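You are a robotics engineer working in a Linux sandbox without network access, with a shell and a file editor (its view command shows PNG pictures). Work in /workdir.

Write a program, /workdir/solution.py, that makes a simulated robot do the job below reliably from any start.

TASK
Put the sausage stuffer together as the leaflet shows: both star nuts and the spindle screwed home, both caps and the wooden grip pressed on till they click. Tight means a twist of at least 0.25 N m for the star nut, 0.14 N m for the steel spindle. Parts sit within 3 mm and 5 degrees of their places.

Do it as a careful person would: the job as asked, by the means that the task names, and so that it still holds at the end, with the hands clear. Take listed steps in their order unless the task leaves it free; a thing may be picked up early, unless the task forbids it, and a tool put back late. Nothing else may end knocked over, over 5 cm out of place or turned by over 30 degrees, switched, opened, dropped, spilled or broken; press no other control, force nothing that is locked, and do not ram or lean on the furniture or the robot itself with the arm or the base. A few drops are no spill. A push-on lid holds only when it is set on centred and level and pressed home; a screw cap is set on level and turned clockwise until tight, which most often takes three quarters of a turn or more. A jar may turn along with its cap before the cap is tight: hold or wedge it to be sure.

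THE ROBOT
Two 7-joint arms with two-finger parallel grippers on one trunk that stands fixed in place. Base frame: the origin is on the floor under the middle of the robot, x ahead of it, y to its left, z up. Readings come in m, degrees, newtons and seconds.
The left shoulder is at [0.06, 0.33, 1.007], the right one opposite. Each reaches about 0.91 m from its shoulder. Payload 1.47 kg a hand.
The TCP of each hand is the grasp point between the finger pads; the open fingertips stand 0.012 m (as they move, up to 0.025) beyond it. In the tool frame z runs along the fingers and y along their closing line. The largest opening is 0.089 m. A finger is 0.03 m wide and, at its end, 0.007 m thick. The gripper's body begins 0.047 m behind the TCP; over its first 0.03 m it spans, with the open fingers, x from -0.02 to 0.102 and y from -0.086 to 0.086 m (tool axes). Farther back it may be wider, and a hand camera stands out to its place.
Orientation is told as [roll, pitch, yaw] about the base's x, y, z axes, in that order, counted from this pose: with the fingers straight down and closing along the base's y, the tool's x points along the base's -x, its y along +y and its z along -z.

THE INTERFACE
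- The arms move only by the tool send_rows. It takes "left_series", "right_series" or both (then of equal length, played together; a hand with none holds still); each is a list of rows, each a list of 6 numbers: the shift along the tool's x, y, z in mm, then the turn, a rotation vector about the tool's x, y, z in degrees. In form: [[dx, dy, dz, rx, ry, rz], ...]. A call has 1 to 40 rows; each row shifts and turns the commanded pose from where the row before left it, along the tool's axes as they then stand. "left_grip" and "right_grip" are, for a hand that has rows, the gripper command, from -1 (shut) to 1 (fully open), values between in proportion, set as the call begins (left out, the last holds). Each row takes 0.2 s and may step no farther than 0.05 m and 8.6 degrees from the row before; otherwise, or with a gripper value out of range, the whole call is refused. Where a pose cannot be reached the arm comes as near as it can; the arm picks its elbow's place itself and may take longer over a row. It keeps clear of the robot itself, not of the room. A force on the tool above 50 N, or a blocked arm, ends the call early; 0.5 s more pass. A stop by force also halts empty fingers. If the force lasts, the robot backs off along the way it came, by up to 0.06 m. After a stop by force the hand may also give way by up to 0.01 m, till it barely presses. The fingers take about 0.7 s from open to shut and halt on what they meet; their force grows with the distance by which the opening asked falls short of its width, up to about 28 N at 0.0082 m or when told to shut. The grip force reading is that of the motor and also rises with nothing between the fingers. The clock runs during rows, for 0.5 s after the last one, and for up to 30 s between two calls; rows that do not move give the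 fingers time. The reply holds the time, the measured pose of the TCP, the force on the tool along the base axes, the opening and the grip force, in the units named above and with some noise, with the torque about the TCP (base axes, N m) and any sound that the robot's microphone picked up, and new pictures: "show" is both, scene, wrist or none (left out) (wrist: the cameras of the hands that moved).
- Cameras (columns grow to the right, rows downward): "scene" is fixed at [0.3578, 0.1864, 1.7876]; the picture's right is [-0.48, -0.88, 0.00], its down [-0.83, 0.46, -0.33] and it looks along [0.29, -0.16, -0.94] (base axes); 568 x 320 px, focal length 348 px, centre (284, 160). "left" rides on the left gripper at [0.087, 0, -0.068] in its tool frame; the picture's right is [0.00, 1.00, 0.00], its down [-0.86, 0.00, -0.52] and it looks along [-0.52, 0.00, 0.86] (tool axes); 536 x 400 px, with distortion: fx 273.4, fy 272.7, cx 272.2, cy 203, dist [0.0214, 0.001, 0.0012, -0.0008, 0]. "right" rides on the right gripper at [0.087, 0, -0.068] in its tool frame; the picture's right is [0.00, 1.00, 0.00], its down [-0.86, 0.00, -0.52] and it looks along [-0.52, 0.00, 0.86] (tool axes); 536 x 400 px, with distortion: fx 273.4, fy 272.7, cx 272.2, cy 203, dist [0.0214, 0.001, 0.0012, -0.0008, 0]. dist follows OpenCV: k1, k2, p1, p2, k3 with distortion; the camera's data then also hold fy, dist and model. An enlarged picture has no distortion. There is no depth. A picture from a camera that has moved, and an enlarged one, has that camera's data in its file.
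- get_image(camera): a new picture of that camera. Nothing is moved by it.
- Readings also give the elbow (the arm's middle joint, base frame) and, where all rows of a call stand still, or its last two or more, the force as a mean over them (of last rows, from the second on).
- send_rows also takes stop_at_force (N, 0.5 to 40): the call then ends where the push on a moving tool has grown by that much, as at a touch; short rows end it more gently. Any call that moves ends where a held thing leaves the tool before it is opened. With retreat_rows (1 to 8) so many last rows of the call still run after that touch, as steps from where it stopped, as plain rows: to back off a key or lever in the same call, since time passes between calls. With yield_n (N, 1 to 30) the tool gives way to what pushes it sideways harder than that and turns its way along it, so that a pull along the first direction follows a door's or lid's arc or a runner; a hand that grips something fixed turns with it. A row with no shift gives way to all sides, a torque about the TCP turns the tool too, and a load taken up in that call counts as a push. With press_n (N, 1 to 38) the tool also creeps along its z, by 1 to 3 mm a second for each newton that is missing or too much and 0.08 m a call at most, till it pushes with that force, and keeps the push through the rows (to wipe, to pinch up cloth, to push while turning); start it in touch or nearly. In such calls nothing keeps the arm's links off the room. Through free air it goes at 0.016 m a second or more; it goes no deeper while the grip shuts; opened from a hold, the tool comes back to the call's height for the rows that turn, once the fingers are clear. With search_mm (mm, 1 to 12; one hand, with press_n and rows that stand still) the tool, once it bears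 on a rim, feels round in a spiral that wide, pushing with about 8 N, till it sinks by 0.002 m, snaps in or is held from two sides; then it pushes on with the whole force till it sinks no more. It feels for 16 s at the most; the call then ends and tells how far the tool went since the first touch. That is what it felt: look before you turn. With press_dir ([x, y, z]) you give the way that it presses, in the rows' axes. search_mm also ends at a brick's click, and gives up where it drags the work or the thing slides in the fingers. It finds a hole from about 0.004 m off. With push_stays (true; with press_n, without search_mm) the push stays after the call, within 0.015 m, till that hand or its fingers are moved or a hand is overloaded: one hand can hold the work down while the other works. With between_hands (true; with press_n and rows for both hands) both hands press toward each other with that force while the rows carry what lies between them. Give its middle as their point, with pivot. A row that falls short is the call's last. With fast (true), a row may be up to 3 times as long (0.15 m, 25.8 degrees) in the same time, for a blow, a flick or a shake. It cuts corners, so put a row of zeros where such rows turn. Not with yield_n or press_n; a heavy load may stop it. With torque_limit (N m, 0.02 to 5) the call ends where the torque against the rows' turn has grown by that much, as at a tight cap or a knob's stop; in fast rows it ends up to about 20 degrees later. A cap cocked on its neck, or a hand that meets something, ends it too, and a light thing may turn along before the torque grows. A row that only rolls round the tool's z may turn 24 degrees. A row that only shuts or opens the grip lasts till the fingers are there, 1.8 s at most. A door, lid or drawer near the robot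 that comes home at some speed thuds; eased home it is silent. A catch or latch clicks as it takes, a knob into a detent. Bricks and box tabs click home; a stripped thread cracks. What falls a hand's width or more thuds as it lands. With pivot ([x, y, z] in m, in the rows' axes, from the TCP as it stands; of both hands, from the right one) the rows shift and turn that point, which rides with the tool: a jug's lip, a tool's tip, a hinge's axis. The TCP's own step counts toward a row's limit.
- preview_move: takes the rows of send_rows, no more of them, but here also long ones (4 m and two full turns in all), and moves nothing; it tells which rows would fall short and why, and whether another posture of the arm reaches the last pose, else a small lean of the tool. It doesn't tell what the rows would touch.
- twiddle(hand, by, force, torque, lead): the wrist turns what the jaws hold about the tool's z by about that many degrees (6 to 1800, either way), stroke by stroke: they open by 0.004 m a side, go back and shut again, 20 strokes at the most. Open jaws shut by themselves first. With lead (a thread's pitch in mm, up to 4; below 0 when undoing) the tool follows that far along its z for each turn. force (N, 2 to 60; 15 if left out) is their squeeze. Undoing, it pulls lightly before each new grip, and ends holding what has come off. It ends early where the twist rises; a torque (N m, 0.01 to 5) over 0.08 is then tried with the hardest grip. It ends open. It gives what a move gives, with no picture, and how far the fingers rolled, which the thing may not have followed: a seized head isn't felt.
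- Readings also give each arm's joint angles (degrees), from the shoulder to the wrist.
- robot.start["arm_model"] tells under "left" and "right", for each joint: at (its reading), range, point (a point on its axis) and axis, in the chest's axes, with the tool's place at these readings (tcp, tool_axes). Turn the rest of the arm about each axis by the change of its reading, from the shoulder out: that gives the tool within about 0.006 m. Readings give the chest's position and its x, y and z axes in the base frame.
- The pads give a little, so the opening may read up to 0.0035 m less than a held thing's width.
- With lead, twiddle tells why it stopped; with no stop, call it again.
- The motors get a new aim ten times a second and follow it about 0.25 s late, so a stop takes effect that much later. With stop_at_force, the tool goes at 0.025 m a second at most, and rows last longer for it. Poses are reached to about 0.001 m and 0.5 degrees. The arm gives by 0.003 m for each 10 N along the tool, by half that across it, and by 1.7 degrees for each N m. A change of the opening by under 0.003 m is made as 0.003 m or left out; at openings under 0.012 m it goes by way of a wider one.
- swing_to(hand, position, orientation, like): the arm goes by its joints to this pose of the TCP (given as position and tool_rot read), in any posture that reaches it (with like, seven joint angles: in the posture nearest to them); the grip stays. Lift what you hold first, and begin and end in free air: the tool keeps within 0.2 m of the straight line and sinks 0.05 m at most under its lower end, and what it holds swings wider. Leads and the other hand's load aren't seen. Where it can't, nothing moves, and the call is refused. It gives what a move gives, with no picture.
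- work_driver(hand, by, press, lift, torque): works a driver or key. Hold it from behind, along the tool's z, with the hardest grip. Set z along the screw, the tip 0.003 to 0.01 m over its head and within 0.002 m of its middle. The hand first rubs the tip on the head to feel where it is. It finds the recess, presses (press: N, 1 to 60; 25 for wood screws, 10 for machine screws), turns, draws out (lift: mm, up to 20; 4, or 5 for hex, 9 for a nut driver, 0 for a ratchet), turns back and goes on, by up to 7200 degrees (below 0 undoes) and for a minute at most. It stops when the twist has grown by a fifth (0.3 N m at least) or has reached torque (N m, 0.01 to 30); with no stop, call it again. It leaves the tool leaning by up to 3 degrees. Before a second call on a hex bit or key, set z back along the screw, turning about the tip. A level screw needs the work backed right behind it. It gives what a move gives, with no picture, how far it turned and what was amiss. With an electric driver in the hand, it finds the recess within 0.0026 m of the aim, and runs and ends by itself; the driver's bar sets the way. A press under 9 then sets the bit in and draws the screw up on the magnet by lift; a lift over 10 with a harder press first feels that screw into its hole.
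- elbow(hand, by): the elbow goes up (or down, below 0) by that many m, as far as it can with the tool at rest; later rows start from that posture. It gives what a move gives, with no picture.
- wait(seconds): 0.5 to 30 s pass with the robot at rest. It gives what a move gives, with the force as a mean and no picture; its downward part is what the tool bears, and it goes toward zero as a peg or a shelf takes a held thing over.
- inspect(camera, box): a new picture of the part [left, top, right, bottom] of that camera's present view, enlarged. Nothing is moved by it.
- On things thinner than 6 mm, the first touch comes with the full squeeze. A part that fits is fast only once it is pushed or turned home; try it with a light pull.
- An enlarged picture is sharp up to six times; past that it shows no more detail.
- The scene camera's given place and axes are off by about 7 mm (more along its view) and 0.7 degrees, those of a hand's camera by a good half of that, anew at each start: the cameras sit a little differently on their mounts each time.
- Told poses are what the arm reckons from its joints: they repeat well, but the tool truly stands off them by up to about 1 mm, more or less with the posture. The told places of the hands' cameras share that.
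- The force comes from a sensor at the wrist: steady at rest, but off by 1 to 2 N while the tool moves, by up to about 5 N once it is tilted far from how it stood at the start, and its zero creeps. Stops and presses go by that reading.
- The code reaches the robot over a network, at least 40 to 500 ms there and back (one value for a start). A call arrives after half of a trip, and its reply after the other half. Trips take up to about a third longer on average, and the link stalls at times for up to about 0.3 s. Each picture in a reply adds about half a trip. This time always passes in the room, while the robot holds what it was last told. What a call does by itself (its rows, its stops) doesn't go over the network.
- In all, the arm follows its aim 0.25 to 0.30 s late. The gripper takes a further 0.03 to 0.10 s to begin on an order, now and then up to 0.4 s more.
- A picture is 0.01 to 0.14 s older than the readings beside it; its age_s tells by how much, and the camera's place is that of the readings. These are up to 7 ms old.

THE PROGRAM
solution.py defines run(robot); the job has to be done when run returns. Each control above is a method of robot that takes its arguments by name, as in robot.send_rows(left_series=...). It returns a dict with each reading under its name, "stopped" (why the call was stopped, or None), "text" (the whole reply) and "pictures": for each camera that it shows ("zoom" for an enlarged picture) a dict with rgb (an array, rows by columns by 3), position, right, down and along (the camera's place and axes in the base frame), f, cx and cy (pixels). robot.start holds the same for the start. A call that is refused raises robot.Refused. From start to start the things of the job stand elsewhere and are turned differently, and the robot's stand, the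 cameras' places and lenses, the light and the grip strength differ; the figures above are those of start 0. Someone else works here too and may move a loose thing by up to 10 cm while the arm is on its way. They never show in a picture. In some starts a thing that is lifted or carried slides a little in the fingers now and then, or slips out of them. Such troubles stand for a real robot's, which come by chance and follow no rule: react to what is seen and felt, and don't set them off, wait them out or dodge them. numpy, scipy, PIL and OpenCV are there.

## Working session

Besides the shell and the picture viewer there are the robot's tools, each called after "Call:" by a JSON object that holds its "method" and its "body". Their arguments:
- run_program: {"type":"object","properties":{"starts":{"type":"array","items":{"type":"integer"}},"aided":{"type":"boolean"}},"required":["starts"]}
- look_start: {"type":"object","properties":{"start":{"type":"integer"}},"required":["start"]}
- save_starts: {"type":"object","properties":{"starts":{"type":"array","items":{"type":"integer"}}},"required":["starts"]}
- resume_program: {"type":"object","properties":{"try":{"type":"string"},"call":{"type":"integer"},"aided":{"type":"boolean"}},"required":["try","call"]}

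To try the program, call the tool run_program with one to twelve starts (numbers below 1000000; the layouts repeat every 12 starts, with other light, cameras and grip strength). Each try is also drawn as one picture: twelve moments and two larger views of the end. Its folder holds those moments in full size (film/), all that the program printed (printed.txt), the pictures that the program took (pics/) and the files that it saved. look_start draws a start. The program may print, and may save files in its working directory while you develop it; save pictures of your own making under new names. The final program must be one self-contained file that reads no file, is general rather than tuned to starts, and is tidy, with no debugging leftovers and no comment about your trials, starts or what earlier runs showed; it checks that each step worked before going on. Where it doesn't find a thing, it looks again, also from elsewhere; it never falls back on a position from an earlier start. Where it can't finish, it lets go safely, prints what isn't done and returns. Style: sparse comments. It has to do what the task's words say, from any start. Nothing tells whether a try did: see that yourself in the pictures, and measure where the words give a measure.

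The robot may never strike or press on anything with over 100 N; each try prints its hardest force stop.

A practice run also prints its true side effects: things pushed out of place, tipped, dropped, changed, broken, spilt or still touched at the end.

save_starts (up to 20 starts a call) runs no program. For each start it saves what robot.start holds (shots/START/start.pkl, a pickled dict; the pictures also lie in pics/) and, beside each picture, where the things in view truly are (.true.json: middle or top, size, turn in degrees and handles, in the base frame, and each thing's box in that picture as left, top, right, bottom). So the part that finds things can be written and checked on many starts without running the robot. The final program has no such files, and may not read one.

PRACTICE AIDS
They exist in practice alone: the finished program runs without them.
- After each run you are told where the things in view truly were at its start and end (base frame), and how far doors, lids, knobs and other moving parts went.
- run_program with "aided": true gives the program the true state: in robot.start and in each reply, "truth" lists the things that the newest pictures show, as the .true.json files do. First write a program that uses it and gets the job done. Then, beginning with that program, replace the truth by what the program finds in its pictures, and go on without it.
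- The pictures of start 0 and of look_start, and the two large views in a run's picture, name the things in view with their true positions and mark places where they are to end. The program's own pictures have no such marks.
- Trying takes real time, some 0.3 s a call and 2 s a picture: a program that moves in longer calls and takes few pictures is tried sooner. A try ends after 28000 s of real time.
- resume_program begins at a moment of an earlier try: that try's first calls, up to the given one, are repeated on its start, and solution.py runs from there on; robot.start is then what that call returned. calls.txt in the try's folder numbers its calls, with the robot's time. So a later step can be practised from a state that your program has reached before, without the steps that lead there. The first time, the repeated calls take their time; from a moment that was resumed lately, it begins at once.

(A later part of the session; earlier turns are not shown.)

```bash
cd /workdir && cat exp/t_pop.py; cat exp/dev.py; tail -32 runs/040_start228*/out.txt | cut -c1-220
```

```text
@wrap(Job, 'press')
def _(old, j, arm, tare):
    if arm.held and arm.held.name == 'red cap' and not FAKED:
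        arm.clicked = True; FAKED.append(1); return 0
    r = old(j, arm, tare)
    if arm.held and arm.held.name == 'wooden grip' and len(FAKED) == 1: arm.popped = True; FAKED.append(1)
    return r
FAKED = []

# ---- development harness (not part of the final program)
import pickle, time, traceback
np.set_printoptions(precision=1, suppress=True, linewidth=220, legacy='1.25')
OUT = open('out.txt', 'w'); RAW = open('raw.txt', 'w'); T0 = time.time()
NAMES = dict(base='stuffer base', canister='filled canister', piston='white piston', crossbar='green crossbar', handwheel='black handwheel', nozzle='white nozzle', nut='star nut', tube='spacer tube', spindle='steel spindle', red='red wheel cap', vent='yellow vent cap', grip='wooden grip')
def P(*a): print(*a, file=OUT, flush=True)
class Spy:
    def __init__(s, r, n=0): s.r, s.n, s.start, s.Refused, s.truth, s.last = r, n, r.start, r.Refused, [], None
    def __getattr__(s, k):
        def f(**kw):
            s.n += 1
            rep = getattr(s.r, k)(**kw); s.last = rep
            if rep.get('truth'): s.truth = rep['truth'] + [u for u in s.truth if not any(u['name'] == w['name'] and (u['name'] not in ('star nut', 'spacer tube') or norm(np.subtract(u['centre'], w['centre'])) < .015) for w in rep['truth'])][:40]
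            if k not in ('inspect', 'get_image'):
                a = JOB.active.side if JOB.active else 'left'
                o = {q.replace(a + '_', ''): (len(v) if 'series' in q else np.round(v, 2).tolist() if not isinstance(v, (str, bool)) else v) for q, v in kw.items()}
                print(s.n, k, o, f"t{rep['clock']:.0f}", np.array(rep[a + '_position']) * 1e3, 'F', np.array(rep[a + '_force']), 'Mz', rep[a + '_torque'][2], 'w', round(rep[a + '_gripper_width'] * 1e3, 1), 'g', rep[a + '_grasp_force'], (rep['stopped'] or '').split(';')[0].replace('stopped in ', '').replace('the force on the tool changed by as much as was asked', 'TOUCH'), {q: v for q, v in rep.items() if not q.startswith(('left', 'right', 'chest', 'stopped')) and q not in ('clock', 'stopped', 'text', 'pictures', 'truth')} or '', file=RAW, flush=True)
            return rep
        return f
def err(part, T, least=0):
    c = apply(T, part.shape.middle); name = next(v for k, v in NAMES.items() if k in part.name)
    us = [u for u in JOB.robot.truth if u['name'] == name]
    if not us: return ''
    u = min(us, key=lambda u: norm(c - u['centre']))
    if norm(c - u['centre']) < least * MM: return ''
    return f"err {(c - u['centre']) * 1e3} tilt {angle(T[:3, 2], Z):.1f}/{u['tilt']} yaw {heading(T[:3, 0]):.1f}/{u['yaw']:.0f}"
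SUP = [0]; CHK = [0, None]; _refine = refine
def refine(*a, **k):
    r = _refine(*a, **k); SUP[0] = r[0]; CHK[:] = max(CHK, r, key=first); return r
REC = [0]; DONE = []
def state(): return dict(places=[(p.parent is not None, p.place) for p in JOB.parts], arms=[(a.side, a.mount, a.aim, a.tool, a.width, a.held and JOB.parts.index(a.held), a.hold) for a in JOB.arms], q=JOB.active and JOB.active.q, fast=[p.fast for p in JOB.parts], seat=[p.seat for p in JOB.parts], upset=[p.upset for p in JOB.parts], handled=JOB.handled and JOB.parts.index(JOB.handled), more=[(a.mount_support, a.held_width, a.room) for a in JOB.arms], gains=[a.gains for a in JOB.arms], done=list(DONE), active=JOB.active and JOB.active.side, surveys=JOB.surveys, n=JOB.robot.n)
def record(tag, part, views, before):
    REC[0] += 1
    pickle.dump(dict(part=JOB.parts.index(part), before=before, after=state(), truth=JOB.robot.truth, views=[(dict(rgb=v.rgb, f=v.f, cx=v.centre[0] + .5, cy=v.centre[1] + .5), v.camera, v.screens[0][1], v.w) for v in views]), open(f'r{REC[0]:03d}_{tag}.pkl', 'wb'))
    return f'r{REC[0]}'
def checkpoint(name, **more):
    b = JOB.bench
    pickle.dump(dict(state(), bench={k: v for k, v in vars(b).items() if k not in ('parts', 'places')}, **more), open(f'ck{JOB.robot.n}.pkl', 'wb')); P(f'== ck {JOB.robot.n} {name} [{time.time() - T0:.0f}s]')
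def wrap(cls, name):
    def deco(f):
        old = getattr(cls, name); setattr(cls, name, lambda *a, **k: f(old, *a, **k))
    return deco
LASTV = []; ALLV = []
@wrap(Arm, 'view_of')
def _(old, a, *x):
    v = old(a, *x); v.w = a.width; LASTV[:] = [v]; ALLV[:] = [None] * len(ALLV[:-3]) + ALLV[-3:] + [v]; return v
@wrap(Arm, 'calibrate')
def _(old, a, *x):
    r = old(a, *x); d = inv(MOUNT) @ a.mount; P('mount', a.side, d[:3, 3] * 1e3, rotvec(d) * 1e3, f'{SUP[0]:.2f}'); return r
@wrap(Bench, 'update')
def _(old, b, views):
    s = state(); r = old(b, views); P('survey', record('survey', JOB.parts[0], views, s), 'missing', [p.name for p in JOB.parts if p.place is None], 'off', [(p.name, e) for p in JOB.parts if not p.parent and p.place is not None for e in [err(p, p.pose, 4)] if e]); return r
@wrap(Job, 'measure')
def _(old, j, part, views, *x, **k):
    s, T = state(), part.pose; CHK[0] = 0
    ok = False
    try: r = old(j, part, views, *x, **k); ok = True; return r
    finally: (len(views) > 1 or not ok) and P('  see', part.name, record('see', part, views, s), f'{CHK[0]:.2f} {SUP[0]:.2f}', (part.pose - T)[:3, 3] * 1e3, err(part, part.pose))
@wrap(Job, 'measure_hold')
def _(old, j, arm, *x, **k):
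    s, H, part = state(), arm.hold, arm.held; CHK[0] = 0
    try: return old(j, arm, *x, **k)
    finally: P('  hold', record('hold', part, LASTV, s), f'{CHK[0]:.2f} w{arm.width * 1e3:.1f}', (apply(arm.hold, part.shape.middle) - apply(H, part.shape.middle)) * 1e3, np.degrees(rotvec(arm.hold @ inv(H))), err(part, arm.tool @ arm.hold))
@wrap(Job, 'check')
def _(old, j, arm, part, *x, **k):
    s, r, n = state(), None, len(ALLV)
    CHK[:] = 0, part.pose; T = part.pose
    try: r = old(j, arm, part, *x, **k); return r
    finally: P(' over', part.name, record('over', part, ALLV[n:], s), f'views {len(ALLV) - n} sup {CHK[0]:.2f} dz {(CHK[1][2, 3] - T[2, 3]) * 1e3:.1f}', err(part, part.pose))
@wrap(Job, 'pick')
def _(old, j, part, m):
    if m.arm: P(' pick', part.name, m.arm.side, f'cost {m.cost:.1f} tilt {angle((part.pose @ m.grasp)[:3, 2], -Z):.0f} call {j.robot.n}')
    return old(j, part, m)
@wrap(Job, 'insert')
def _(old, j, arm, part):
    checkpoint('insert ' + part.name, insert=1); return old(j, arm, part)
@wrap(Job, 'lower')
def _(old, j, arm, T, *x):
    n = j.robot.n
    try: return old(j, arm, T, *x)
    finally: P(' lower calls', n, j.robot.n - n, 'off', (arm.tool @ arm.hold - T)[:3, 3] * 1e3)
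for _n in ('press', 'holds_fast', 'screw', 'tighten', 'push_home', 'set_down', 'let_go'):
    @wrap(Job, _n)
    def _(old, j, *x, _n=_n):
        n = j.robot.n; r = old(j, *x); j.robot.n > n and P(' ' + _n, n, j.robot.n - n, '' if r is None else r); return r
@wrap(Job, 'fit')
def _(old, j, part):
    if j.parts.index(part) in DONE and part.parent: return
    checkpoint('fit ' + part.name)
    if part.name == UNTIL: raise SystemError('until')
    try: old(j, part)
    except j.troubles as e:
        P('TROUBLE', e, where(e)); checkpoint('trouble', trouble=1); TROUBLES.append(e)
        if len(TROUBLES) > MOST: raise SystemError('troubles')
        raise
    DONE.append(j.parts.index(part))
TROUBLES = []
PATHS = []
@wrap(Arm, 'run')
def _(old, a, path, *x, **k):
    q, T = a.q, a.aim
    r = old(a, path, *x, **k)
    if len(path) > 3:
        PATHS.append((a.side, q, T, np.array(path), a.q, a.tool))
        if not r and not alike(a.tool, path[-1], 6, 3): P(' SHORT', a.robot.n, gap(a.tool, path[-1]), np.degrees(a.q), [l for l in a.robot.last['text'].split('\n') if not l.startswith(('left_', 'right_', 'clock', 'chest'))])
    return r
@wrap(Arm, 'swing')
def _(old, a, *x):
    n = a.robot.n; old(a, *x); P(' swing', a.side, n, a.robot.n - n, alike(a.tool, x[0], 5, 3))
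def where(e): return ' < '.join(f'{f.name}:{f.lineno}' for f in traceback.extract_tb(e.__traceback__)[::-1] if f.name not in ('_', '<lambda>'))
def run(robot):
    global JOB
    JOB = None; spy = Spy(robot); JOB = j = Job(spy)
    try:
        if RESUME:
            d = pickle.load(open(RESUME, 'rb')); spy.n = d['n']; j.bench = Bench(d['bench']['origin'], j.parts); vars(j.bench).update(d['bench']); j.surveys = d['surveys']
            for p, (fitted, T) in zip(j.parts, d['places']): p.parent, p.place = p.host if fitted else None, T
            j.arms = [a for a in j.arms if a.side in [x[0] for x in d['arms']]]
            for a, (side, a.mount, a.aim, was, _, held, a.hold) in zip(j.arms, d['arms']):
                a.aim = a.tool @ inv(was) @ a.aim
                a.held = held and j.parts[held]
                if side == d['active']: j.active = a
            DONE[:] = d['done']
            for p, p.fast, p.seat in zip(j.parts, d['fast'], d.get('seat', [None] * 20)): pass
            for p, p.upset in zip(j.parts, d.get('upset', [])): pass
            j.handled = d.get('handled') and j.parts[d['handled']]
            if d.get('trouble') and j.handled: j.handled.upset = True
            for a, (a.mount_support, a.held_width, a.room) in zip(j.arms, d['more']): pass
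            for a, a.gains in zip(j.arms, d.get('gains', [1., 1.])): pass
            if 'prepare' in globals(): prepare(j)
            if 'trial' in globals(): return trial(j, d.get('insert'))
            if d.get('insert'): j.insert(j.active, j.active.held)
            if d.get('trouble'): j.let_go(); j.survey()
        left = j.assemble(); P('LEFT', [p.name for p in left]); print('left', [p.name for p in left])
    except Exception as e:
        P(repr(e), where(e)); checkpoint('crash')
    pickle.dump(PATHS, open('paths.pkl', 'wb'))
    import resource; P(f'end call {spy.n} [{time.time() - T0:.0f}s, cpu {time.process_time():.0f}s, {resource.getrusage(0).ru_maxrss // 1024} MB]')
== ck 1103 fit red cap [3551s]
  see red cap r88 0.75 0.71 [ 0.5 -0.  -1.1] err [ 0.4  0.6 -0.5] tilt 85.8/86 yaw 162.2/92
 pick red cap right cost 6.4 tilt 6 call 1110
  see red cap r89 0.60 0.60 [-0.3  0.1  0. ] err [ 0.9  0.2 -0.5] tilt 85.8/86 yaw 162.3/92
  hold r90 0.49 w21.6 [ 0.2 -0.  -0.8] [ 0.1 -0.7 -0.3] err [0.6 0.1 0. ] tilt 86.5/86 yaw 160.7/92
  hold r91 0.54 w21.6 [-0.2 -0.   0.1] [-0.1 -0.1  0. ] err [ 0.4  0.5 -0.1] tilt 0.2/0 yaw -19.3/-38
  hold r92 0.54 w21.6 [ 0.3  0.  -0.2] [-0.1  0.   0.1] err [0.5 0.7 0.3] tilt 0.1/0 yaw -19.8/-39
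  see spindle r93 0.57 0.57 [-0.  -0.2  0. ] err [ 0.4  1.2 -0. ] tilt 0.1/0 yaw 70.9/160
== ck 1136 insert red cap [3666s]
 lower calls 1136 1 off [ 0.4 -0.2  2.4]
 over red cap r94 views 2 sup 0.62 dz 2.8 err [ 0.5  0.2 -2.7] tilt 0.1/0 yaw -20.1/-38
== ck 1145 fit wooden grip [3686s]
  see wooden grip r95 0.72 0.69 [ 0.6 -0.3  0. ] err [0.2 0.1 0. ] tilt 0.0/0 yaw 3.3/1
 pick wooden grip right cost 1.5 tilt 30 call 1151
  see wooden grip r96 0.71 0.71 [-0.   0.1 -0. ] err [ 0.1 -0.1  0. ] tilt 0.0/0 yaw 3.4/1
  hold r97 0.70 w20.0 [-0.1 -0.1 -0.2] [ 0.2 -0.1  0.7] err [0.6 0.3 0.3] tilt 0.4/0 yaw 2.8/1
  hold r98 0.71 w20.0 [-0.3 -0.1  0.3] [-0.   0.   0.2] err [0.1 0.  0.2] tilt 0.2/0 yaw -64.3/-65
  hold r99 0.71 w20.0 [0.1 0.  0. ] [-0.  0. -0.] err [ 0.2  0.4 -0.1] tilt 0.1/0 yaw -64.3/-65
  see handwheel r100 0.63 0.59 [ 0.2 -0.1  0. ] err [ 0.3  0.  -1.2] tilt 0.1/0 yaw 160.7/161
== ck 1176 insert wooden grip [3767s]
 lower calls 1176 1 off [-0.7  0.6  1.5]
 press 1177 10 14.899999999999999
 over wooden grip r101 views 2 sup 0.66 dz 1.8 err [ 0.1 -0.9 -1.1] tilt 0.1/0 yaw -65.5/-65
== ck 1195 fit red cap [3814s]
  see red cap r102 0.63 0.57 [0.1 0.3 2.7] err [ 0.2  0.2 -0. ] tilt 0.0/0 yaw -20.8/-38
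  see red cap r103 0.81 0.81 [-0.1 -0.   0. ] err [ 0.3 -0.  -0. ] tilt 0.1/0 yaw -20.4/-38
 press 1210 18 28.6
 push_home 1201 28 
 over red cap r104 views 2 sup 0.61 dz -0.3 err [ 0.3  0.  -2.7] tilt 0.1/0 yaw -21.6/-38
 let_go 1235 1 
LEFT []
end call 1238 [3925s, cpu 200s, 404 MB]
```

```bash
cd /workdir && tail -42 runs/040_start230*/out.txt | cut -c1-200; for s in 234 235 236; do echo; grep -A40 "fit wooden grip" runs/040_start$s*/out.txt | grep -v "hold r" | cut -c1-160; done
```

```text
  hold r88 0.62 w6.1 [-0.2 -0.1  0.6] [-0.2  0.5 -0.3] err [-0.1  0.4  0. ] tilt 0.8/0 yaw -89.3/-89
  hold r89 0.64 w6.1 [ 0.1 -0.1 -0.2] [-0.1 -0.   0. ] err [ 0.6  0.2 -0.1] tilt 0.2/1 yaw 135.1/135
  hold r90 0.63 w6.1 [-0.  -0.1 -0. ] [-0.  0.  0.] err [0.4 0.3 0.2] tilt 0.2/1 yaw 135.0/135
  see spindle r91 0.46 0.46 [ 0.   0.3 -0. ] err [ 0.6 -0.1  0. ] tilt 0.0/0 yaw 44.9/44
== ck 1011 insert handwheel [3049s]
 lower calls 1011 3 off [0.3 0.2 0.8]
 over handwheel r92 views 2 sup 0.57 dz 0.6 err [ 0.6 -0.1 -1.2] tilt 0.0/0 yaw 134.6/134
== ck 1022 fit red cap [3075s]
  see red cap r93 0.53 0.51 [-0.3 -0.5  0. ] err [ 0.7 -0.  -0. ] tilt 0.0/0 yaw 3.9/116
 pick red cap left cost 2.4 tilt 20 call 1029
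  see red cap r94 0.52 0.52 [ 0. -0. -0.] err [ 0.3 -0.2 -0. ] tilt 0.0/0 yaw 2.3/116
  hold r95 0.51 w21.7 [-1.6 -0.1  1.7] [-0.   0.3  0. ] err [ 0.3  0.2 -0.5] tilt 0.3/0 yaw 2.4/115
  hold r96 0.53 w21.7 [ 0.1  0.1 -0.2] [-0.  -0.1 -0. ] err [ 0.7 -0.6 -1. ] tilt 0.3/0 yaw 44.7/158
  hold r97 0.49 w21.7 [0. 0. 0.] [-0.  -0.1  0.1] err [-0.3  0.5 -0.4] tilt 0.1/0 yaw 44.2/157
  see spindle r98 0.54 0.54 [-0.1  0.2  0. ] err [ 0.8 -0.4  0. ] tilt 0.0/0 yaw 44.2/44
== ck 1056 insert red cap [3183s]
 lower calls 1056 3 off [-0.1  0.2  1.5]
 over red cap r99 views 2 sup 0.45 dz 2.6 err [ 0.7 -0.3 -2.7] tilt 0.0/0 yaw 41.6/157
== ck 1067 fit wooden grip [3207s]
  see wooden grip r100 0.72 0.66 [-0.5 -0.5  0.1] err [ 0.7 -0.3  0. ] tilt 0.0/0 yaw 8.0/-3
 pick wooden grip left cost 0.7 tilt 15 call 1074
  see wooden grip r101 0.67 0.57 [-0.2 -0.1 -0. ] err [ 0.7 -0.5  0. ] tilt 0.0/0 yaw 9.2/-3
  hold r102 0.71 w20.1 [ 0.  -0.1 -0. ] [-0.1  0.2  0.1] err [ 0.3  0.1 -0.5] tilt 0.2/0 yaw 9.2/-4
  hold r103 0.67 w20.1 [-0.3 -0.   0.3] [-0.1  0.1  0. ] err [-0.4  0.1 -1.1] tilt 0.2/0 yaw 28.8/16
  hold r104 0.67 w20.1 [-0.1  0.   0.1] [ 0.  -0.   0.2] err [ 0.5  0.8 -0.8] tilt 0.5/0 yaw 29.2/16
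  see handwheel r105 0.58 0.57 [ 0.1 -0.1  0. ] err [ 0.9 -0.1 -1.2] tilt 0.0/0 yaw 134.4/134
== ck 1101 insert wooden grip [3304s]
 lower calls 1101 1 off [0.1 0.5 1.1]
 press 1102 11 13.299999999999999
  see wooden grip r106 0.59 0.59 [ 0.1  0.1 -0. ] err [0.5 0.3 0.8] tilt 0.1/0 yaw 29.7/4
 press 1124 11 11.8
 push_home 1115 21 
 over wooden grip r107 views 2 sup 0.62 dz -1.6 err [ 0.3  0.3 -1.2] tilt 0.0/0 yaw 30.1/5
== ck 1142 fit red cap [3424s]
  see red cap r108 0.61 0.55 [ 0.7 -0.6  1.5] err [ 1.  -0.3 -1.1] tilt 0.4/0 yaw 43.1/161
  see red cap r109 0.72 0.72 [ 0.1 -0.1  0. ] err [ 0.8 -0.1 -1.1] tilt 0.0/0 yaw 43.4/161
 press 1157 7 10.799999999999999
 push_home 1148 17 
 over red cap r110 views 2 sup 0.50 dz -0.5 err [ 0.7  0.2 -0.7] tilt 0.0/0 yaw 46.3/163
 let_go 1171 1 
LEFT []
end call 1173 [3502s, cpu 233s, 438 MB]

== ck 902 fit wooden grip [2675s]
  see wooden grip r101 0.71 0.62 [ 0.1 -0.4  0.1] err [0.5 0.4 0.1] tilt 0.0/0 yaw -1.2/103
 pick wooden grip right cost 0.7 tilt 15 call 908
  see wooden grip r102 0.64 0.61 [ 0.2 -0.   0. ] err [0.4 0.3 0.1] tilt 0.0/0 yaw -0.8/103
  see handwheel r106 0.64 0.59 [ 0.1 -0.1  0. ] err [-0.4  0.3 -1.1] tilt 0.1/0 yaw 175.8/176
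== ck 933 insert wooden grip [2740s]
 lower calls 933 1 off [-1.1 -0.3  1.1]
 press 934 8 14.8
 over wooden grip r107 views 2 sup 0.61 dz 2.1 err [ 0.3  0.1 -1.1] tilt 0.1/0 yaw -22.0/85
== ck 950 fit red cap [2778s]
  see red cap r108 0.64 0.55 [-0.4 -0.6  1.4] err [-0.4 -0.3 -1.2] tilt 0.3/0 yaw -64.5/27
  see red cap r109 0.72 0.72 [ 0.  -0.2 -0. ] err [ 0.1  0.3 -1.2] tilt 0.1/0 yaw -64.4/27
 press 966 13 29.9
 push_home 957 23 
 over red cap r110 views 2 sup 0.58 dz -0.0 err [ 0.1  0.3 -2.7] tilt 0.1/0 yaw -64.3/27
 let_go 986 1 
LEFT []
end call 988 [2882s, cpu 206s, 408 MB]

== ck 936 fit wooden grip [2714s]
  see wooden grip r94 0.65 0.62 [ 0.1 -0.4 -0. ] err [ 0.   0.1 -0.1] tilt 0.0/0 yaw -11.7/-106
 pick wooden grip left cost 1.4 tilt 30 call 942
  see wooden grip r95 0.68 0.68 [-0.1 -0.  -0. ] err [ 0.2 -0.1 -0.1] tilt 0.0/0 yaw -14.1/-106
  see handwheel r99 0.62 0.62 [ 0.1 -0.2  0. ] err [ 0.6  0.3 -1.3] tilt 0.1/0 yaw 144.1/144
== ck 969 insert wooden grip [2803s]
 lower calls 969 1 off [-0.1  0.2  2. ]
 press 970 9 14.299999999999999
 over wooden grip r100 views 2 sup 0.67 dz 1.2 err [ 0.7  1.4 -1.2] tilt 0.1/0 yaw -8.3/-98
== ck 987 fit red cap [2847s]
  see red cap r101 0.63 0.53 [-0.5 -0.1  1.9] err [ 0.2  0.4 -1. ] tilt 0.1/0 yaw 57.7/-152
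  see red cap r102 0.74 0.74 [0.  0.4 0. ] err [ 0.4  0.4 -1. ] tilt 0.1/0 yaw 57.9/-152
 press 1002 15 28.4
 push_home 993 25 
 over red cap r103 views 2 sup 0.65 dz 0.2 err [ 0.6  0.4 -2.8] tilt 0.1/0 yaw 57.3/-152
 let_go 1024 1 
LEFT []
end call 1026 [2945s, cpu 201s, 408 MB]

== ck 998 fit wooden grip [2941s]
  see wooden grip r108 0.59 0.50 [ 0.5 -0.5 -0.1] err [-0.5  0.3 -0.1] tilt 0.0/0 yaw 4.8/-10
 pick wooden grip right cost 1.4 tilt 30 call 1005
  see wooden grip r109 0.57 0.57 [ 0.1  0.1 -0. ] err [-0.4 -0.  -0.1] tilt 0.0/0 yaw 5.6/-10
TROUBLE the wooden grip slipped out of the fingers read:836 < run:863 < move:876 < glide:879 < travel:1505 < approach:1580 < offer:1763 < fit:1915
== ck 1020 trouble [2998s]
 let_go 1020 2 
mount right [3.2 1.1 5.2] [-5.5 -2.6 -3.9] 0.88
mount left [ 1.7 -3.9 -6.9] [-5.2  2.5 -4.7] 0.90
survey r111 missing [] off []
== ck 1060 fit wooden grip [3074s]
  see wooden grip r112 0.66 0.66 [ 0.  -0.2 -0. ] err [ 0.1  0.1 -0.2] tilt 86.0/85 yaw -154.9/76
 pick wooden grip left cost 5.8 tilt 26 call 1067
  see wooden grip r113 0.58 0.58 [-0.  -0.3 -0. ] err [ 2.   0.2 -0.2] tilt 85.9/85 yaw -154.5/76
  see handwheel r117 0.64 0.57 [ 0.  -0.1  0. ] err [ 0.8  0.7 -1.2] tilt 0.0/0 yaw 163.4/163
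== ck 1094 insert wooden grip [3178s]
 lower calls 1094 1 off [-0.8 -0.5 -0.1]
 press 1095 7 14.799999999999999
 over wooden grip r118 views 2 sup 0.62 dz 1.2 err [ 0.1  0.9 -1.2] tilt 0.0/0 yaw -90.9/105
== ck 1110 fit red cap [3210s]
  see red cap r119 0.64 0.54 [-0.1 -0.1  2.5] err [ 0.5  0.9 -0.3] tilt 0.0/0 yaw 18.2/27
 swing left 1118 1 True
  see red cap r120 0.77 0.77 [ 0.  -0.1  0. ] err [ 0.7  0.9 -0.3] tilt 0.0/0 yaw 18.1/27
 press 1127 14 28.5
 push_home 1116 26 
 over red cap r121 views 2 sup 0.64 dz 0.4 err [ 0.7  0.9 -2.7] tilt 0.0/0 yaw 19.4/27
 let_go 1148 1 
LEFT []
end call 1150 [3306s, cpu 291s, 463 MB]
```

```bash
cd /workdir && grep -A200 "fit handwheel" runs/040_start231*/out.txt | cut -c1-230 | head -90
```

```text
== ck 811 fit handwheel [2281s]
  see handwheel r90 0.65 0.57 [-0.7  0.7 -0.3] err [-0.2 -1.2 -0.4] tilt 0.0/0 yaw -44.8/-45
 pick handwheel left cost 0.4 tilt 0 call 817
  see handwheel r91 0.51 0.46 [ 0.  -0.1 -0. ] err [-0.6 -1.3 -0.4] tilt 0.0/0 yaw -44.8/-45
  hold r92 0.60 w5.6 [-0.2  0.1  0.7] [-0.4  0.1 -0.2] err [-1.  -0.7 -0.7] tilt 0.5/0 yaw -44.6/-45
  hold r93 0.57 w5.6 [0.1 0.1 0.3] [-0.  0.  0.] err [-0.1 -0.3 -1.3] tilt 0.1/0 yaw -87.0/-87
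  hold r94 0.58 w5.6 [ 0.1  0.1 -0. ] [-0.   0.1 -0. ] err [-0.2 -0.5 -1. ] tilt 0.2/0 yaw -87.0/-87
  see spindle r95 0.58 0.58 [-0. -0.  0.] err [ 0.3 -1.1 -0.3] tilt 0.2/0 yaw -87.1/92
== ck 842 insert handwheel [2352s]
 lower calls 842 1 off [ 0.5  0.3 -0.2]
 over handwheel r96 views 2 sup 0.54 dz -0.4 err [-0.7 -1.  -1.5] tilt 0.2/0 yaw -86.2/-86
== ck 851 fit red cap [2368s]
  see red cap r97 0.65 0.65 [-0.7  1.2 -2.1] err [-1.2  0.4 -1.6] tilt 86.3/86 yaw -159.9/127
 pick red cap left cost 4.8 tilt 6 call 857
  see red cap r98 0.61 0.58 [-0. -0.  0.] err [-1.4 -0.1 -1.6] tilt 86.3/86 yaw -159.9/127
  hold r99 0.46 w21.6 [-0.2 -0.  -0.4] [-0.   0.1 -0. ] err [-0.1  0.6 -1.2] tilt 86.2/86 yaw -159.6/127
TROUBLE the left arm was stopped: stopped in row 20 (left hand): the arm was blocked (forearm on something outside); the commanded pose is now the measured one glide:881 < travel:1505 < approach:1580 < offer:1763 < fit:1915
== ck 872 trouble [2415s]
  hold r100 0.48 w21.6 [-0.  -0.  -0.1] [ 0.1  0.2 -0.1] err [-0.7 -0.1 -1.3] tilt 85.9/86 yaw -91.3/170
 set_down 873 6 
 let_go 872 7 
mount left [ 1.6  0.3 -8. ] [-11.6   6.5   2.1] 0.90
survey r101 missing [] off [('red cap', 'err [-0.7  1.8  3.6] tilt 86.0/86 yaw -90.0/169')]
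== ck 915 fit red cap [2512s]
  see red cap r102 0.66 0.66 [-0.4 -2.  -5.1] err [-1.1 -0.2 -1.5] tilt 86.0/86 yaw -124.1/169
 pick red cap left cost 4.8 tilt 6 call 922
  see red cap r103 0.57 0.51 [-0. -0. -0.] err [-1.3 -0.1 -1.5] tilt 86.0/86 yaw -124.0/169
  hold r104 0.49 w21.6 [-0.   0.  -0.3] [-0.   0.  -0.2] err [-0.9  0.2 -1.6] tilt 86.0/86 yaw -120.7/171
  hold r105 0.56 w21.6 [ 0.1  0.  -0.1] [-0.1  0.1 -0. ] err [ 0.2 -0.5  0. ] tilt 0.0/0 yaw -86.9/120
  hold r106 0.55 w21.6 [-0.2 -0.   0.1] [-0.  -0.1 -0.3] err [-0.1 -1.  -0.2] tilt 0.2/0 yaw -86.7/120
  see spindle r107 0.34 0.27 [ 0.3 -0.8  0. ] err [-0.7 -1.6 -0.3] tilt 0.1/0 yaw -85.7/117
== ck 947 insert red cap [2601s]
 lower calls 947 1 off [0.1 0.  2.5]
 over red cap r108 views 2 sup 0.60 dz 2.9 err [ 0.3 -1.5 -3. ] tilt 0.1/0 yaw -84.2/121
== ck 956 fit wooden grip [2618s]
  see wooden grip r109 0.68 0.68 [-0.8  0.3 -1.1] err [-1.2 -0.6 -1.1] tilt 0.3/0 yaw 56.8/-1
 pick wooden grip left cost 0.5 tilt 0 call 963
  see wooden grip r110 0.69 0.69 [ 0.1 -0.   0. ] err [-1.3 -1.1 -1.1] tilt 0.3/0 yaw 57.1/-1
  hold r111 0.74 w20.0 [-0.4  0.1  0. ] [-0.6 -0.   0. ] err [-0.5 -0.4 -1.3] tilt 0.7/0 yaw 57.0/-1
  hold r112 0.76 w20.0 [-0.2 -0.   0.1] [-0.   0.1 -0. ] err [ 0.1 -0.4 -1.8] tilt 0.4/0 yaw -130.0/172
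  hold r113 0.75 w20.0 [ 0. -0.  0.] [ 0.   0.  -0.1] err [ 0.1 -0.5 -1. ] tilt 0.4/0 yaw -129.9/172
  see handwheel r114 0.51 0.41 [ 0.1 -0.  -0. ] err [ 0.  -1.1 -1.5] tilt 0.2/0 yaw -83.3/-63
== ck 988 insert wooden grip [2699s]
 lower calls 988 1 off [ 0.4 -0.5 -0. ]
 press 989 11 18.3
  see wooden grip r115 0.26 0.05 [0. 0. 0.] err [ 29.7 109.9 215.6] tilt 0.2/85 yaw -128.3/162
TROUBLE the wooden grip is not where it was measure:1615 < approach:1584 < hover:1669 < push_home:1846 < fit:1920
== ck 1006 trouble [2746s]
 let_go 1006 1 
mount left [ 1.6  0.3 -8. ] [-11.6   6.5   2.1] 0.89
survey r116 missing [] off []
== ck 1043 fit red cap [2815s]
  see red cap r117 0.69 0.58 [ 0.5  1.  17. ] err [-0.4 -0.  -4. ] tilt 179.6/0 yaw -169.8/126
 pick red cap left cost 102.7 tilt 0 call 1049
  see red cap r118 0.67 0.67 [ 0.1  0.3 -0. ] err [-0.5 -0.8 -4. ] tilt 179.6/0 yaw -164.8/126
  hold r119 0.62 w21.6 [-1. -0.  1.] [-0.2  0.   0. ] err [-0.7  0.4 -4.9] tilt 179.3/0 yaw -164.8/125
  hold r120 0.65 w21.6 [-0.1  0.   0. ] [-0.1  0.  -0. ] err [-0.9  0.2 -4.6] tilt 179.9/0 yaw -149.9/140
 set_down 1063 6 
  see red cap r121 0.57 0.48 [  0.4   0.3 -18. ] err [-1.2  0.2 -0. ] tilt 0.0/0 yaw 46.5/140
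 pick red cap left cost 0.6 tilt 0 call 1075
  see red cap r122 0.49 0.45 [ 0.3  0.1 -0. ] err [-0.7 -0.8 -0. ] tilt 0.0/0 yaw 55.8/140
  hold r123 0.56 w22.0 [-0.9 -0.   1.5] [-0.1  0.   0. ] err [-1.  0. -2.] tilt 0.1/0 yaw 55.8/140
  hold r124 0.54 w22.0 [-0.1  0.   0.1] [-0.1 -0.   0. ] err [-0.5  0.3 -2.3] tilt 0.3/0 yaw 49.7/133
  hold r125 0.51 w22.0 [ 0.2 -0.1 -0.2] [0.1 0.1 0. ] err [-0.6  0.5 -1.5] tilt 0.4/0 yaw 49.7/133
  see spindle r126 0.36 0.36 [ 0.1  0.  -0. ] err [-0.6 -0.9 -0.3] tilt 0.1/0 yaw -82.8/119
== ck 1100 insert red cap [3016s]
 lower calls 1100 1 off [-0.1  0.5  1. ]
 press 1101 5 10.600000000000001
 over red cap r127 views 2 sup 0.56 dz 0.2 err [-0.6 -0.8 -1. ] tilt 0.1/0 yaw 53.0/136
== ck 1114 fit wooden grip [3046s]
  see wooden grip r128 0.61 0.61 [-0.8  1.4 -0.1] err [-1.  -0.4 -0.3] tilt 86.0/85 yaw 87.1/162
 pick wooden grip left cost 11.3 tilt 4 call 1120
  see wooden grip r129 0.54 0.54 [ 0.4  0.1 -0. ] err [-1.7 -1.2 -0.3] tilt 86.0/85 yaw 87.3/162
  hold r130 0.63 w20.8 [-0.8  0.1 -0.3] [-0.  -1.3  0.5] err [-1.1 -0.6 -0.5] tilt 84.7/84 yaw 88.1/162
  hold r131 0.75 w20.8 [-0.1  0.   0.1] [-0.  -0.1 -0. ] err [-0.5 -0.1 -0.9] tilt 85.6/85 yaw -29.4/50
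 set_down 1134 7 
  see wooden grip r132 0.58 0.58 [ 0.1 -0.  -3.1] err [-0.1 -0.2 -0.3] tilt 86.0/85 yaw -0.5/47
 pick wooden grip left cost 5.0 tilt 4 call 1147
  see wooden grip r133 0.46 0.45 [ 0.3  0.3 -0. ] err [ 0.1 -0.8 -0.3] tilt 86.0/85 yaw -0.1/47
  hold r134 0.65 w20.4 [-0.5 -0.   0.6] [0.  1.  0.6] err [-0.7 -0.5 -0.8] tilt 84.9/85 yaw -7.8/45
  hold r135 0.74 w20.4 [-0.1 -0.   0.1] [ 0.  -0.1  0.1] err [-0.2  1.3 -0.4] tilt 0.2/0 yaw 129.5/147
  hold r136 0.69 w20.4 [-0.1  0.   0.1] [-0.1 -0.2  0.1] err [-0.8  1.7 -1. ] tilt 0.3/0 yaw 129.4/146
  see handwheel r137 0.33 0.33 [-0.2  2.   0. ] err [-0.9  1.  -1.5] tilt 0.2/0 yaw -80.9/-65
== ck 1172 insert wooden grip [3218s]
 lower calls 1172 1 off [ 0.3 -0.3  0.8]
 press 1173 11 20.0
  see wooden grip r138 0.19 0.11 [0. 0. 0.] err [-14.6  27.2 199.6] tilt 0.2/87 yaw 129.1/-159
TROUBLE the wooden grip is not where it was measure:1615 < approach:1584 < hover:1669 < push_home:1846 < fit:1920
== ck 1193 trouble [3278s]
 let_go 1193 1 
```

```bash
cd /workdir && ./rw.sh 040_start231 862 880 260; ls runs/040_start231*/ | head -30; cat src/e_arm.py
```

```text
862 {n: 6} t1670 [587.5 137.4 778.2] F [ 0. -0.2 -0.4] Mz 0.03 w 32.0 g 0.1 
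863 wait {seconds: 0.5} t1672 [587.6 137.1 778.1] F [-0.2 -0.2 -0.5] Mz 0.03 w 32.0 g 0.1 
865 {n: 1} t1673 [587.9 136.7 768.9] F [-0.4 -0.5 0. ] Mz 0.02 w 32.0 g 0.1 
866 {n: 8, saf: 8} t1675 [588.1 137.8 746.9] F [-0.2 -0.1 -0.4] Mz 0.03 w 32.0 g 0.1 
867 {n: 1, grip: -1.0} t1676 [588. 137.8 746.9] F [-0.2 -0.2 -0.4] Mz 0.02 w 21.6 g 27.7 
868 wait {seconds: 0.5} t1677 [588. 137.8 746.9] F [-0.2 -0.2 -0.3] Mz 0.02 w 21.6 g 28.0 
869 {n: 6, saf: 14} t1679 [587.8 137.7 772.5] F [-0.2 -0.3 -0.5] Mz 0.02 w 21.6 g 28.5 
870 wait {seconds: 0.5} t1680 [587.7 137.6 772.1] F [-0.3 -0.4 -0.5] Mz 0.01 w 21.6 g 27.4 
872 {n: 38} t1686 [631.6 336.6 804. ] F [-0.2 -0.4 -0.2] Mz 0.11 w 21.6 g 27.8 row 20: the arm was blocked (forearm on something outside) {the left forearm leant on something, up to 40 N: , stops so far: 1}
873 {n: 1} t1687 [631.4 336.5 803.9] F [-0.4 -0.4 -0.2] Mz 0.13 w 21.6 g 27.7 {the left forearm leant on something, up to 10 N: , stops so far: 1}
874 {n: 13} t1691 [618.9 278.1 789.2] F [ 0.2 -0.1 -0.5] Mz 0.04 w 21.6 g 28.5 {the left forearm leant on something, up to 22 N: , stops so far: 1}
875 wait {seconds: 0.5} t1692 [618.7 277.8 788.9] F [ 0.1 -0.2 -0.6] Mz 0.03 w 21.6 g 28.1 {stops so far: 1}
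877 {n: 27, saf: 3} t1698 [618.9 277.1 754.4] F [-0.4 -0.5 0.1] Mz 0.03 w 21.6 g 28.1 row 27: TOUCH {stops so far: 1}
878 {n: 1, grip: -0.28} t1699 [618.9 277.1 754.3] F [-0.1 -0.4 -0.2] Mz 0.04 w 32.4 g 0.0 {stops so far: 1}
879 {n: 4} t1701 [618.8 276.6 791.3] F [-0.3 0. -0.4] Mz 0.02 w 32.4 g 0.0 {stops so far: 1}
880 {n: 33} t1708 [ 724.5 151.6 1048.5] F [-0.6 -0.1 -0.2] Mz -0.03 w 32.4 g 0.2 {stops so far: 1}
calls.txt
ck1006.pkl
ck1043.pkl
ck105.pkl
ck1100.pkl
ck1114.pkl
ck1172.pkl
ck1193.pkl
ck1232.pkl
ck1316.pkl
ck1355.pkl
ck1378.pkl
ck1423.pkl
ck144.pkl
ck1457.pkl
ck1471.pkl
ck1477.pkl
ck178.pkl
ck187.pkl
ck252.pkl
ck267.pkl
ck298.pkl
ck307.pkl
ck340.pkl
ck352.pkl
ck383.pkl
ck394.pkl
ck42.pkl
ck427.pkl
ck443.pkl
# ---------------------------------------------------------------- arms

UPPER, FORE, WRIST = mm(52.5, 0, 293), mm(-77.5, 0, 342.5), mm(-76, 0, 246.8)
LIMITS = np.radians([[-175, -116, -175, -3, -175, -95, -175], [175, 118, 175, 181, 175, 178, 175]])
STRETCH = 0.643
OPEN = 88.8 * MM
PICTURE = np.array([536, 400])
MOUNT = frame([-0.5175, 0, 0.8557], [-0.8557, 0, -0.5175], mm(86.54, 0, -67.7))
DOWN = np.diag([-1.0, 1.0, -1.0])


def steps(poses, length=0.04, degrees=8.0):
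    path = []
    for A, B in zip(poses, poses[1:]):
        distance, rotation = gap(A, B)
        count = int(np.ceil(max(distance / length, rotation / degrees, 1e-9)))
        path += [between(A, B, (i + 1) / count) for i in range(count)]
    return path


class Linkage:
    """Kinematics of one arm; joint angles in radians, all counted the right-handed way."""

    def __init__(self, shoulder):
        self.shoulder = shoulder

    def forward(self, q):
        R, p = np.eye(3), self.shoulder
        points, axes = [], []
        for j, (c, s) in enumerate(zip(np.cos(q), np.sin(q))):
            points.append(p)
            axes.append(R[:, 2 - j % 2])
            R = R @ ([[c, 0, s], [0, 1, 0], [-s, 0, c]] if j % 2 else [[c, -s, 0], [s, c, 0], [0, 0, 1]])
            p = p + R @ {2: UPPER, 3: FORE, 5: WRIST}.get(j, np.zeros(3))
        return pose(R * [-1, -1, 1], p), np.array(points), np.array(axes)

    def follow(self, q, path):
        """The postures that the arm takes along a path, or None where it would fall short."""
        postures = []
        for T in path:
            for _ in range(15):
                now, points, axes = self.forward(q)
                error = np.r_[T[:3, 3] - now[:3, 3], 0.2 * rotvec(T[:3, :3] @ now[:3, :3].T)]
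                if norm(error) < 0.3 * MM:
                    break
                J = np.c_[np.cross(axes, now[:3, 3] - points), 0.2 * axes]
                q = q + J @ np.linalg.solve(J.T @ J + 5e-5 * np.eye(6), error)
            if norm(error) > MM or (q < LIMITS[0] + 0.08).any() or (q > LIMITS[1] - 0.08).any():
                return None
            postures.append(q)
        return postures

    def strain(self, q4, q5, q6, q7, elbow, wrist):
        reach = wrist - self.shoulder
        sideways = unit(np.cross(Z, reach)) * np.sign(self.shoulder[1])
        raised = unit(Z - unit(reach) * unit(reach)[..., 2:])
        swivel = np.arctan2(dot(elbow - self.shoulder, sideways), dot(elbow - self.shoulder, raised))
        by_trunk = np.clip((0.30 - norm(reach[..., :2])) / 0.03, 0, 3) * np.clip((0.08 - reach[..., 2]) / 0.04, 0, 3)
        return (((swivel - 0.03) / 0.9) ** 2 + (q5 / 2.0) ** 4 + (q7 / 2.6) ** 8 + np.exp(-(q6 / 0.25) ** 2)
                + (q6 < 0) * (0.7 + (q6 / 1.2) ** 4) + (q6 / 2.5) ** 8 + (q4 / 2.8) ** 16 + by_trunk
                + np.exp((norm(reach) - STRETCH) / 0.006))

    def at_ease(self, q, best, least):
        """Whether a posture is much like the best one for its pose, or hardly more strained."""
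        much_alike = np.abs(q - best)[3:].max() < 1.2 and q[6] < max(best[6] + 0.3, 1.8)
        return much_alike or q[6] < 1.8 and self.strain(*q[3:], *self.forward(q)[1][3:5]) < least + 0.7

    @staticmethod
    def wound_up(q):
        """Whether the shoulder works turned about, where it soon runs into its stops."""
        return np.cos(q[0]) + np.cos(q[2]) < -0.5 and abs(q[1]) > 0.35

    def solve(self, poses):
        """For each pose: the least strain (infinite out of reach), its posture, and points along its forearm."""
        poses = np.reshape(poses, (-1, 4, 4))
        rolls = np.radians(np.arange(-160, 161, 10))
        outward = np.einsum("nij,kj->nki", poses[:, :3, :3], level(-np.degrees(rolls)))
        wrists = (poses[:, :3, 3] - WRIST[2] * poses[:, :3, 2])[:, None] + WRIST[0] * outward
        lengths = norm(wrists - self.shoulder)
        n, k = np.nonzero((lengths < STRETCH) & (lengths > 0.2))
        a, b, length = norm(UPPER), norm(FORE), lengths[n, k]
        line = (wrists[n, k] - self.shoulder) / length[:, None]
        fore = np.arccos((length ** 2 + b * b - a * a) / (2 * length * b)) - np.arctan(FORE[0] / FORE[2])
        upper = np.arccos((length ** 2 + a * a - b * b) / (2 * length * a)) + np.arctan(UPPER[0] / UPPER[2])
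        A, B = dot(poses[n, :3, 2], line), dot(outward[n, k], line)
        solvable = np.tile(np.flatnonzero(np.hypot(A, B) > np.abs(np.cos(fore))), 2)
        n, k, line, fore, upper, A, B = (v[solvable] for v in (n, k, line, fore, upper, A, B))
        z, u = poses[n, :3, 2], outward[n, k]
        q6 = np.arctan2(B, A) + np.repeat([-1, 1], len(n) // 2) * np.arccos(np.cos(fore) / np.hypot(A, B))
        forearm = np.cos(q6)[:, None] * z + np.sin(q6)[:, None] * u
        hinge, knuckle = unit(np.cross(line, forearm)), np.cross(u, z)
        q5 = np.arctan2(dot(knuckle, np.cross(forearm, hinge)), dot(knuckle, hinge))
        arm = np.cos(upper)[:, None] * line - np.sin(upper)[:, None] * np.cross(hinge, line)
        elbow = self.shoulder + UPPER[2] * arm + UPPER[0] * np.cross(hinge, arm)
        strain = self.strain(fore + upper, q5, q6, rolls[k], elbow, wrists[n, k])
        order = np.argsort(strain)
        best = order[np.unique(n[order], return_index=True)[1]]
        best = best[strain[best] < 7]
        arm, hinge = arm[best], hinge[best]
        pivot = unit(np.cross(Z, arm))
        pivot *= np.sign(dot(pivot, hinge + Y))[:, None]
        costs, postures = np.full(len(poses), np.inf), np.zeros((len(poses), 7))
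        costs[n[best]] = strain[best]
        postures[n[best]] = np.c_[np.arctan2(-pivot[:, 0], pivot[:, 1]), np.arctan2(dot(arm, np.cross(pivot, Z)), arm[:, 2]),
                                  np.arctan2(dot(hinge, np.cross(arm, pivot)), dot(hinge, pivot)),
                                  (fore + upper)[best], q5[best], q6[best], rolls[k[best]]]
        forearms = np.tile(self.shoulder + Z, (len(poses), 6, 1))
        forearms[n[best]] = wrists[n[best], k[best], None] - forearm[best, None] * np.linspace(0, 0.3, 6)[:, None]
        return costs, postures, forearms

    def drawn_in(self, T):
        """The pose, moved toward the shoulder as far as the reach demands."""
        outward = level(np.arange(-150, 151, 10)) @ T[:3, :3].T
        for _ in range(40):
            reach = T[:3, 3] - WRIST[2] * T[:3, 2] - self.shoulder
            if norm(reach + WRIST[0] * outward).min() < STRETCH - 0.006:
                break
            T = shift(-0.004 * unit(reach * [1, 1, 0])) @ T
        return T

    def upward(self, T, height, length=0.02):
        return [self.drawn_in(stage) for stage in steps([T, lifted(T, height)], length)]


class Arm(Linkage):
    def __init__(self, robot, side):
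        sign = 1 if side == "left" else -1
        super().__init__(np.array(robot.start["chest position"]) + [0.06, 0.33 * sign, 0])
        self.robot, self.side = robot, side
        self.signs = np.resize([-sign, 1], 7)
        self.rest = frame(-Z, level(20 * sign - 90), self.shoulder + 0.34 * level(20 * sign) + 0.1 * Z)
        self.mount, self.mount_support, self.gains = MOUNT, 0.0, 1.0
        self.held = self.held_width = self.room = None
        self.hold, self.clicked, self.popped = np.eye(4), False, False
        self.read(robot.start)
        self.aim = self.tool

    def read(self, reply):
        rotation = Rotation.from_euler("xyz", reply[self.side + "_tool_rot"], degrees=True)
        self.tool = pose(rotation.as_matrix() @ DOWN, reply[self.side + "_position"])
        self.q = np.radians(reply[self.side + "_joint angles"]) * self.signs
        self.force, self.torque = np.array(reply[self.side + "_force"]), np.array(reply[self.side + "_torque"])
        self.width = reply[self.side + "_gripper_width"]
        self.clicked |= any(word in str(reply.get("heard")) for word in ("snap", "click"))
        self.popped |= "pop" in str(reply.get("heard"))
        if self.held and self.width < self.held_width - min(5.5 * MM, self.held_width / 2):
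            part, self.aim = self.held, self.tool
            self.take(None)
            raise Trouble(f"the {part.name} slipped out of the fingers", part)
        return reply

    @property
    def calibrated(self):
        return self.mount_support > 0.6

    def twist(self, point):
        """The torque on the tool about the upright axis through a point."""
        return self.torque[2] + np.cross(self.tool[:3, 3] - point, self.force)[2]

    def take(self, part, hold=np.eye(4)):
        self.held, self.hold, self.held_width = part, hold, self.width

    def call(self, control, **arguments):
        reply = self.read(getattr(self.robot, control)(hand=self.side, **arguments))
        self.aim = self.tool
        return reply

    def run(self, path, opening=None, **options):
        """Sends a path of poses as rows. Gives the reason for a stop, if there was one."""
        if opening is not None:
            options[self.side + "_grip"] = float(np.clip(2 * opening / OPEN - 1, -1, 1))
        for i in range(0, len(path), 40):
            poses = np.array([self.aim, *path[i:i + 40]])
            moves = inv(poses[:-1]) @ poses[1:]
            rows = np.c_[moves[:, :3, 3] / MM, np.degrees(rotvec(moves))].round(4).tolist()
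            reply = self.read(self.robot.send_rows(**{self.side + "_series": rows}, **options))
            self.aim = poses[-1]
            if "on the row's line" in reply["text"]:
                self.aim = min(steps(poses, 0.2 * MM, 0.3), key=lambda T: np.dot(gap(T, self.tool), [1, MM]))
            elif reply["stopped"] or "is now the measured one" in reply["text"]:
                self.aim = self.tool
            lost = "press_n" in options or "yield_n" in options or not alike(self.aim, self.tool, 10 + norm(self.force), 4)
            self.aim = between(self.aim, self.tool, 1.0 if lost else 0.25 * (norm(self.force) < 2))
            if reply["stopped"]:
                return reply["stopped"]
        return None

    def move(self, *poses, length=0.04, degrees=8.0, **options):
        return self.run(steps([self.aim, *poses], length, degrees), **options)

    def glide(self, *poses, **options):
        stopped = self.move(*poses, **options)
        if stopped:
            raise Trouble(f"the {self.side} arm was stopped: {stopped}")

    def climb(self, height, length=0.02):
        """Rises, and where a joint at its stop hinders that, turns the tool to relieve it."""
        path = self.upward(self.aim, height, length)
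        self.glide(*path)
        if self.tool[2, 3] < path[-1][2, 3] - 0.012:
            self.glide(pose(self.forward(np.clip(self.q, *0.85 * LIMITS))[0][:3, :3], path[-1][:3, 3]), length=length)

    def free_turn(self, axis, most):
        """How far, up to so many degrees, the tool can be turned clockwise about the upright axis through a point."""
        while most > 15 and not self.follow(self.q, [turn(Z, -spin, axis) @ self.aim for spin in range(0, most + 1, 5)]):
            most -= 15
        return most

    def jaws(self, opening):
        self.run([self.aim], opening)

    def settle(self):
        self.read(self.robot.wait(seconds=0.5))

    def swing(self, T, goal):
        """Goes by the joints to a pose high in free air and a posture, in stages if need be."""
        for count in (1, 2, 4):
            posture, start = self.q, self.aim
            with suppress(self.robot.Refused):
                for share in (np.arange(count) + 1) / count:
                    q = posture + (goal - posture) * share
                    rotation = (self.forward(q)[0] if share < 1 else T)[:3, :3] @ DOWN
                    self.call("swing_to", position=between(start, T, share)[:3, 3].tolist(),
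                              orientation=Rotation.from_matrix(rotation).as_euler("xyz", degrees=True).tolist(),
                              like=np.degrees(q * self.signs).tolist())
                return

    def snap(self, box):
        return self.robot.inspect(camera=self.side, box=[float(v) for v in box])["pictures"]["zoom"]

    def screens(self, T):
        fingers = [(finger_shape(round(self.width / MM / 0.4) * 0.4), T)]
        return fingers + [(self.held.shape, T @ self.hold)] if self.held else fingers

    def view_of(self, picture, position, gains=None):
        tool = pose((camera_of(picture) @ inv(MOUNT))[:3, :3], position)
        return View(picture, tool @ self.mount, self.screens(tool), gains)

    def sighted(self, T, points):
        """Pixels, and pixels per metre, of those points that the camera has in its picture at this tool pose."""
        p = apply(inv(T @ self.mount), points)
        scale = 273 / np.maximum(p[:, 2:], MM)
        uv = PICTURE / 2 + [4, 3] + scale * p[:, :2]
        within = ((uv > 5) & (uv < PICTURE - 5)).all(1)
        return uv[within], scale[within]

    def backed(self, T, points):
        """The pose, drawn back along the fingers till the camera has a fair share of the points in its picture."""
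        poses = [T @ shift(-Z * back) for back in np.arange(0, 0.15, 0.02)]
        return max(poses, key=lambda T: min(len(self.sighted(T, points)[0]), len(points) / 3))

    def look(self, points, margin=12 * MM):
        """An enlarged view of the points, taken at rest."""
        self.settle()
        uv, scale = self.sighted(self.tool, points)
        if not len(uv):
            raise Trouble(f"the {self.side} camera could not be brought to bear")
        low, high = (uv - margin * scale).min(0), (uv + margin * scale).max(0)
        half = PICTURE / 2 * np.clip(((high - low) / PICTURE).max(), 1 / 6, 0.97)
        middle = np.clip((low + high) / 2, half, PICTURE - half)
        return self.view_of(self.snap([*(middle - half), *(middle + half)]), self.tool[:3, 3], self.gains)

    def panorama(self):
        """The whole picture at twice the resolution, pieced together from four enlargements, and the tool's place."""
        size = 2 * PICTURE - 40
        whole = {"f": 546.0, "cx": size[0] / 2 + 8, "cy": size[1] / 2 + 6}
        canvas = np.zeros((*size[::-1], 3), np.float32)
        filled = np.zeros(size[::-1], bool)
        for corner in np.array([(0, 0), (1, 0), (0, 1), (1, 1)]) * PICTURE * 0.48:
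            tile = self.snap([*corner, *(corner + PICTURE * 0.52)])
            k = whole["f"] / tile["f"]
            warp = np.c_[k * np.eye(2), [whole[c] - 0.5 - k * (tile[c] - 0.5) for c in ("cx", "cy")]]
            piece = cv2.warpAffine(tile["rgb"].astype(np.float32), warp, size, borderMode=cv2.BORDER_REPLICATE) + 1
            covers = cv2.warpAffine(np.ones(tile["rgb"].shape[:2]), warp, size) > 0.99
            if (covers & filled).any():
                piece *= canvas[covers & filled].mean(0) / piece[covers & filled].mean(0)
            canvas[covers] = piece[covers]
            filled |= covers
        return {**tile, **whole, "rgb": np.clip(canvas, 0, 255).astype(np.uint8)}, self.tool[:3, 3]

    def calibrate(self, pictures):
        """Finds how the camera sits on its mount from the outline of the open fingers."""
        views = [View(picture, MOUNT) for picture in pictures]
        across = np.arange(-15, 15.1, 1.5)
        offsets = lattice(across, across, np.arange(-28, 28.1, 2)) @ MOUNT[:3, :3].T * MM
        rough = scan([(FINGER_EDGES, np.eye(4))], offsets, views)[1]
        support, fine = refine([(FINGER_EDGES, rough)], views, leeway([10] * 3, [1] * 3),
                               reaches=(1.5, 1.5, 1, 1, 0.6, 0.6, 0.4, 0.4), sway=1e-5)
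        if support > self.mount_support and not self.calibrated:
            self.mount, self.mount_support = inv(fine) @ MOUNT, support
```

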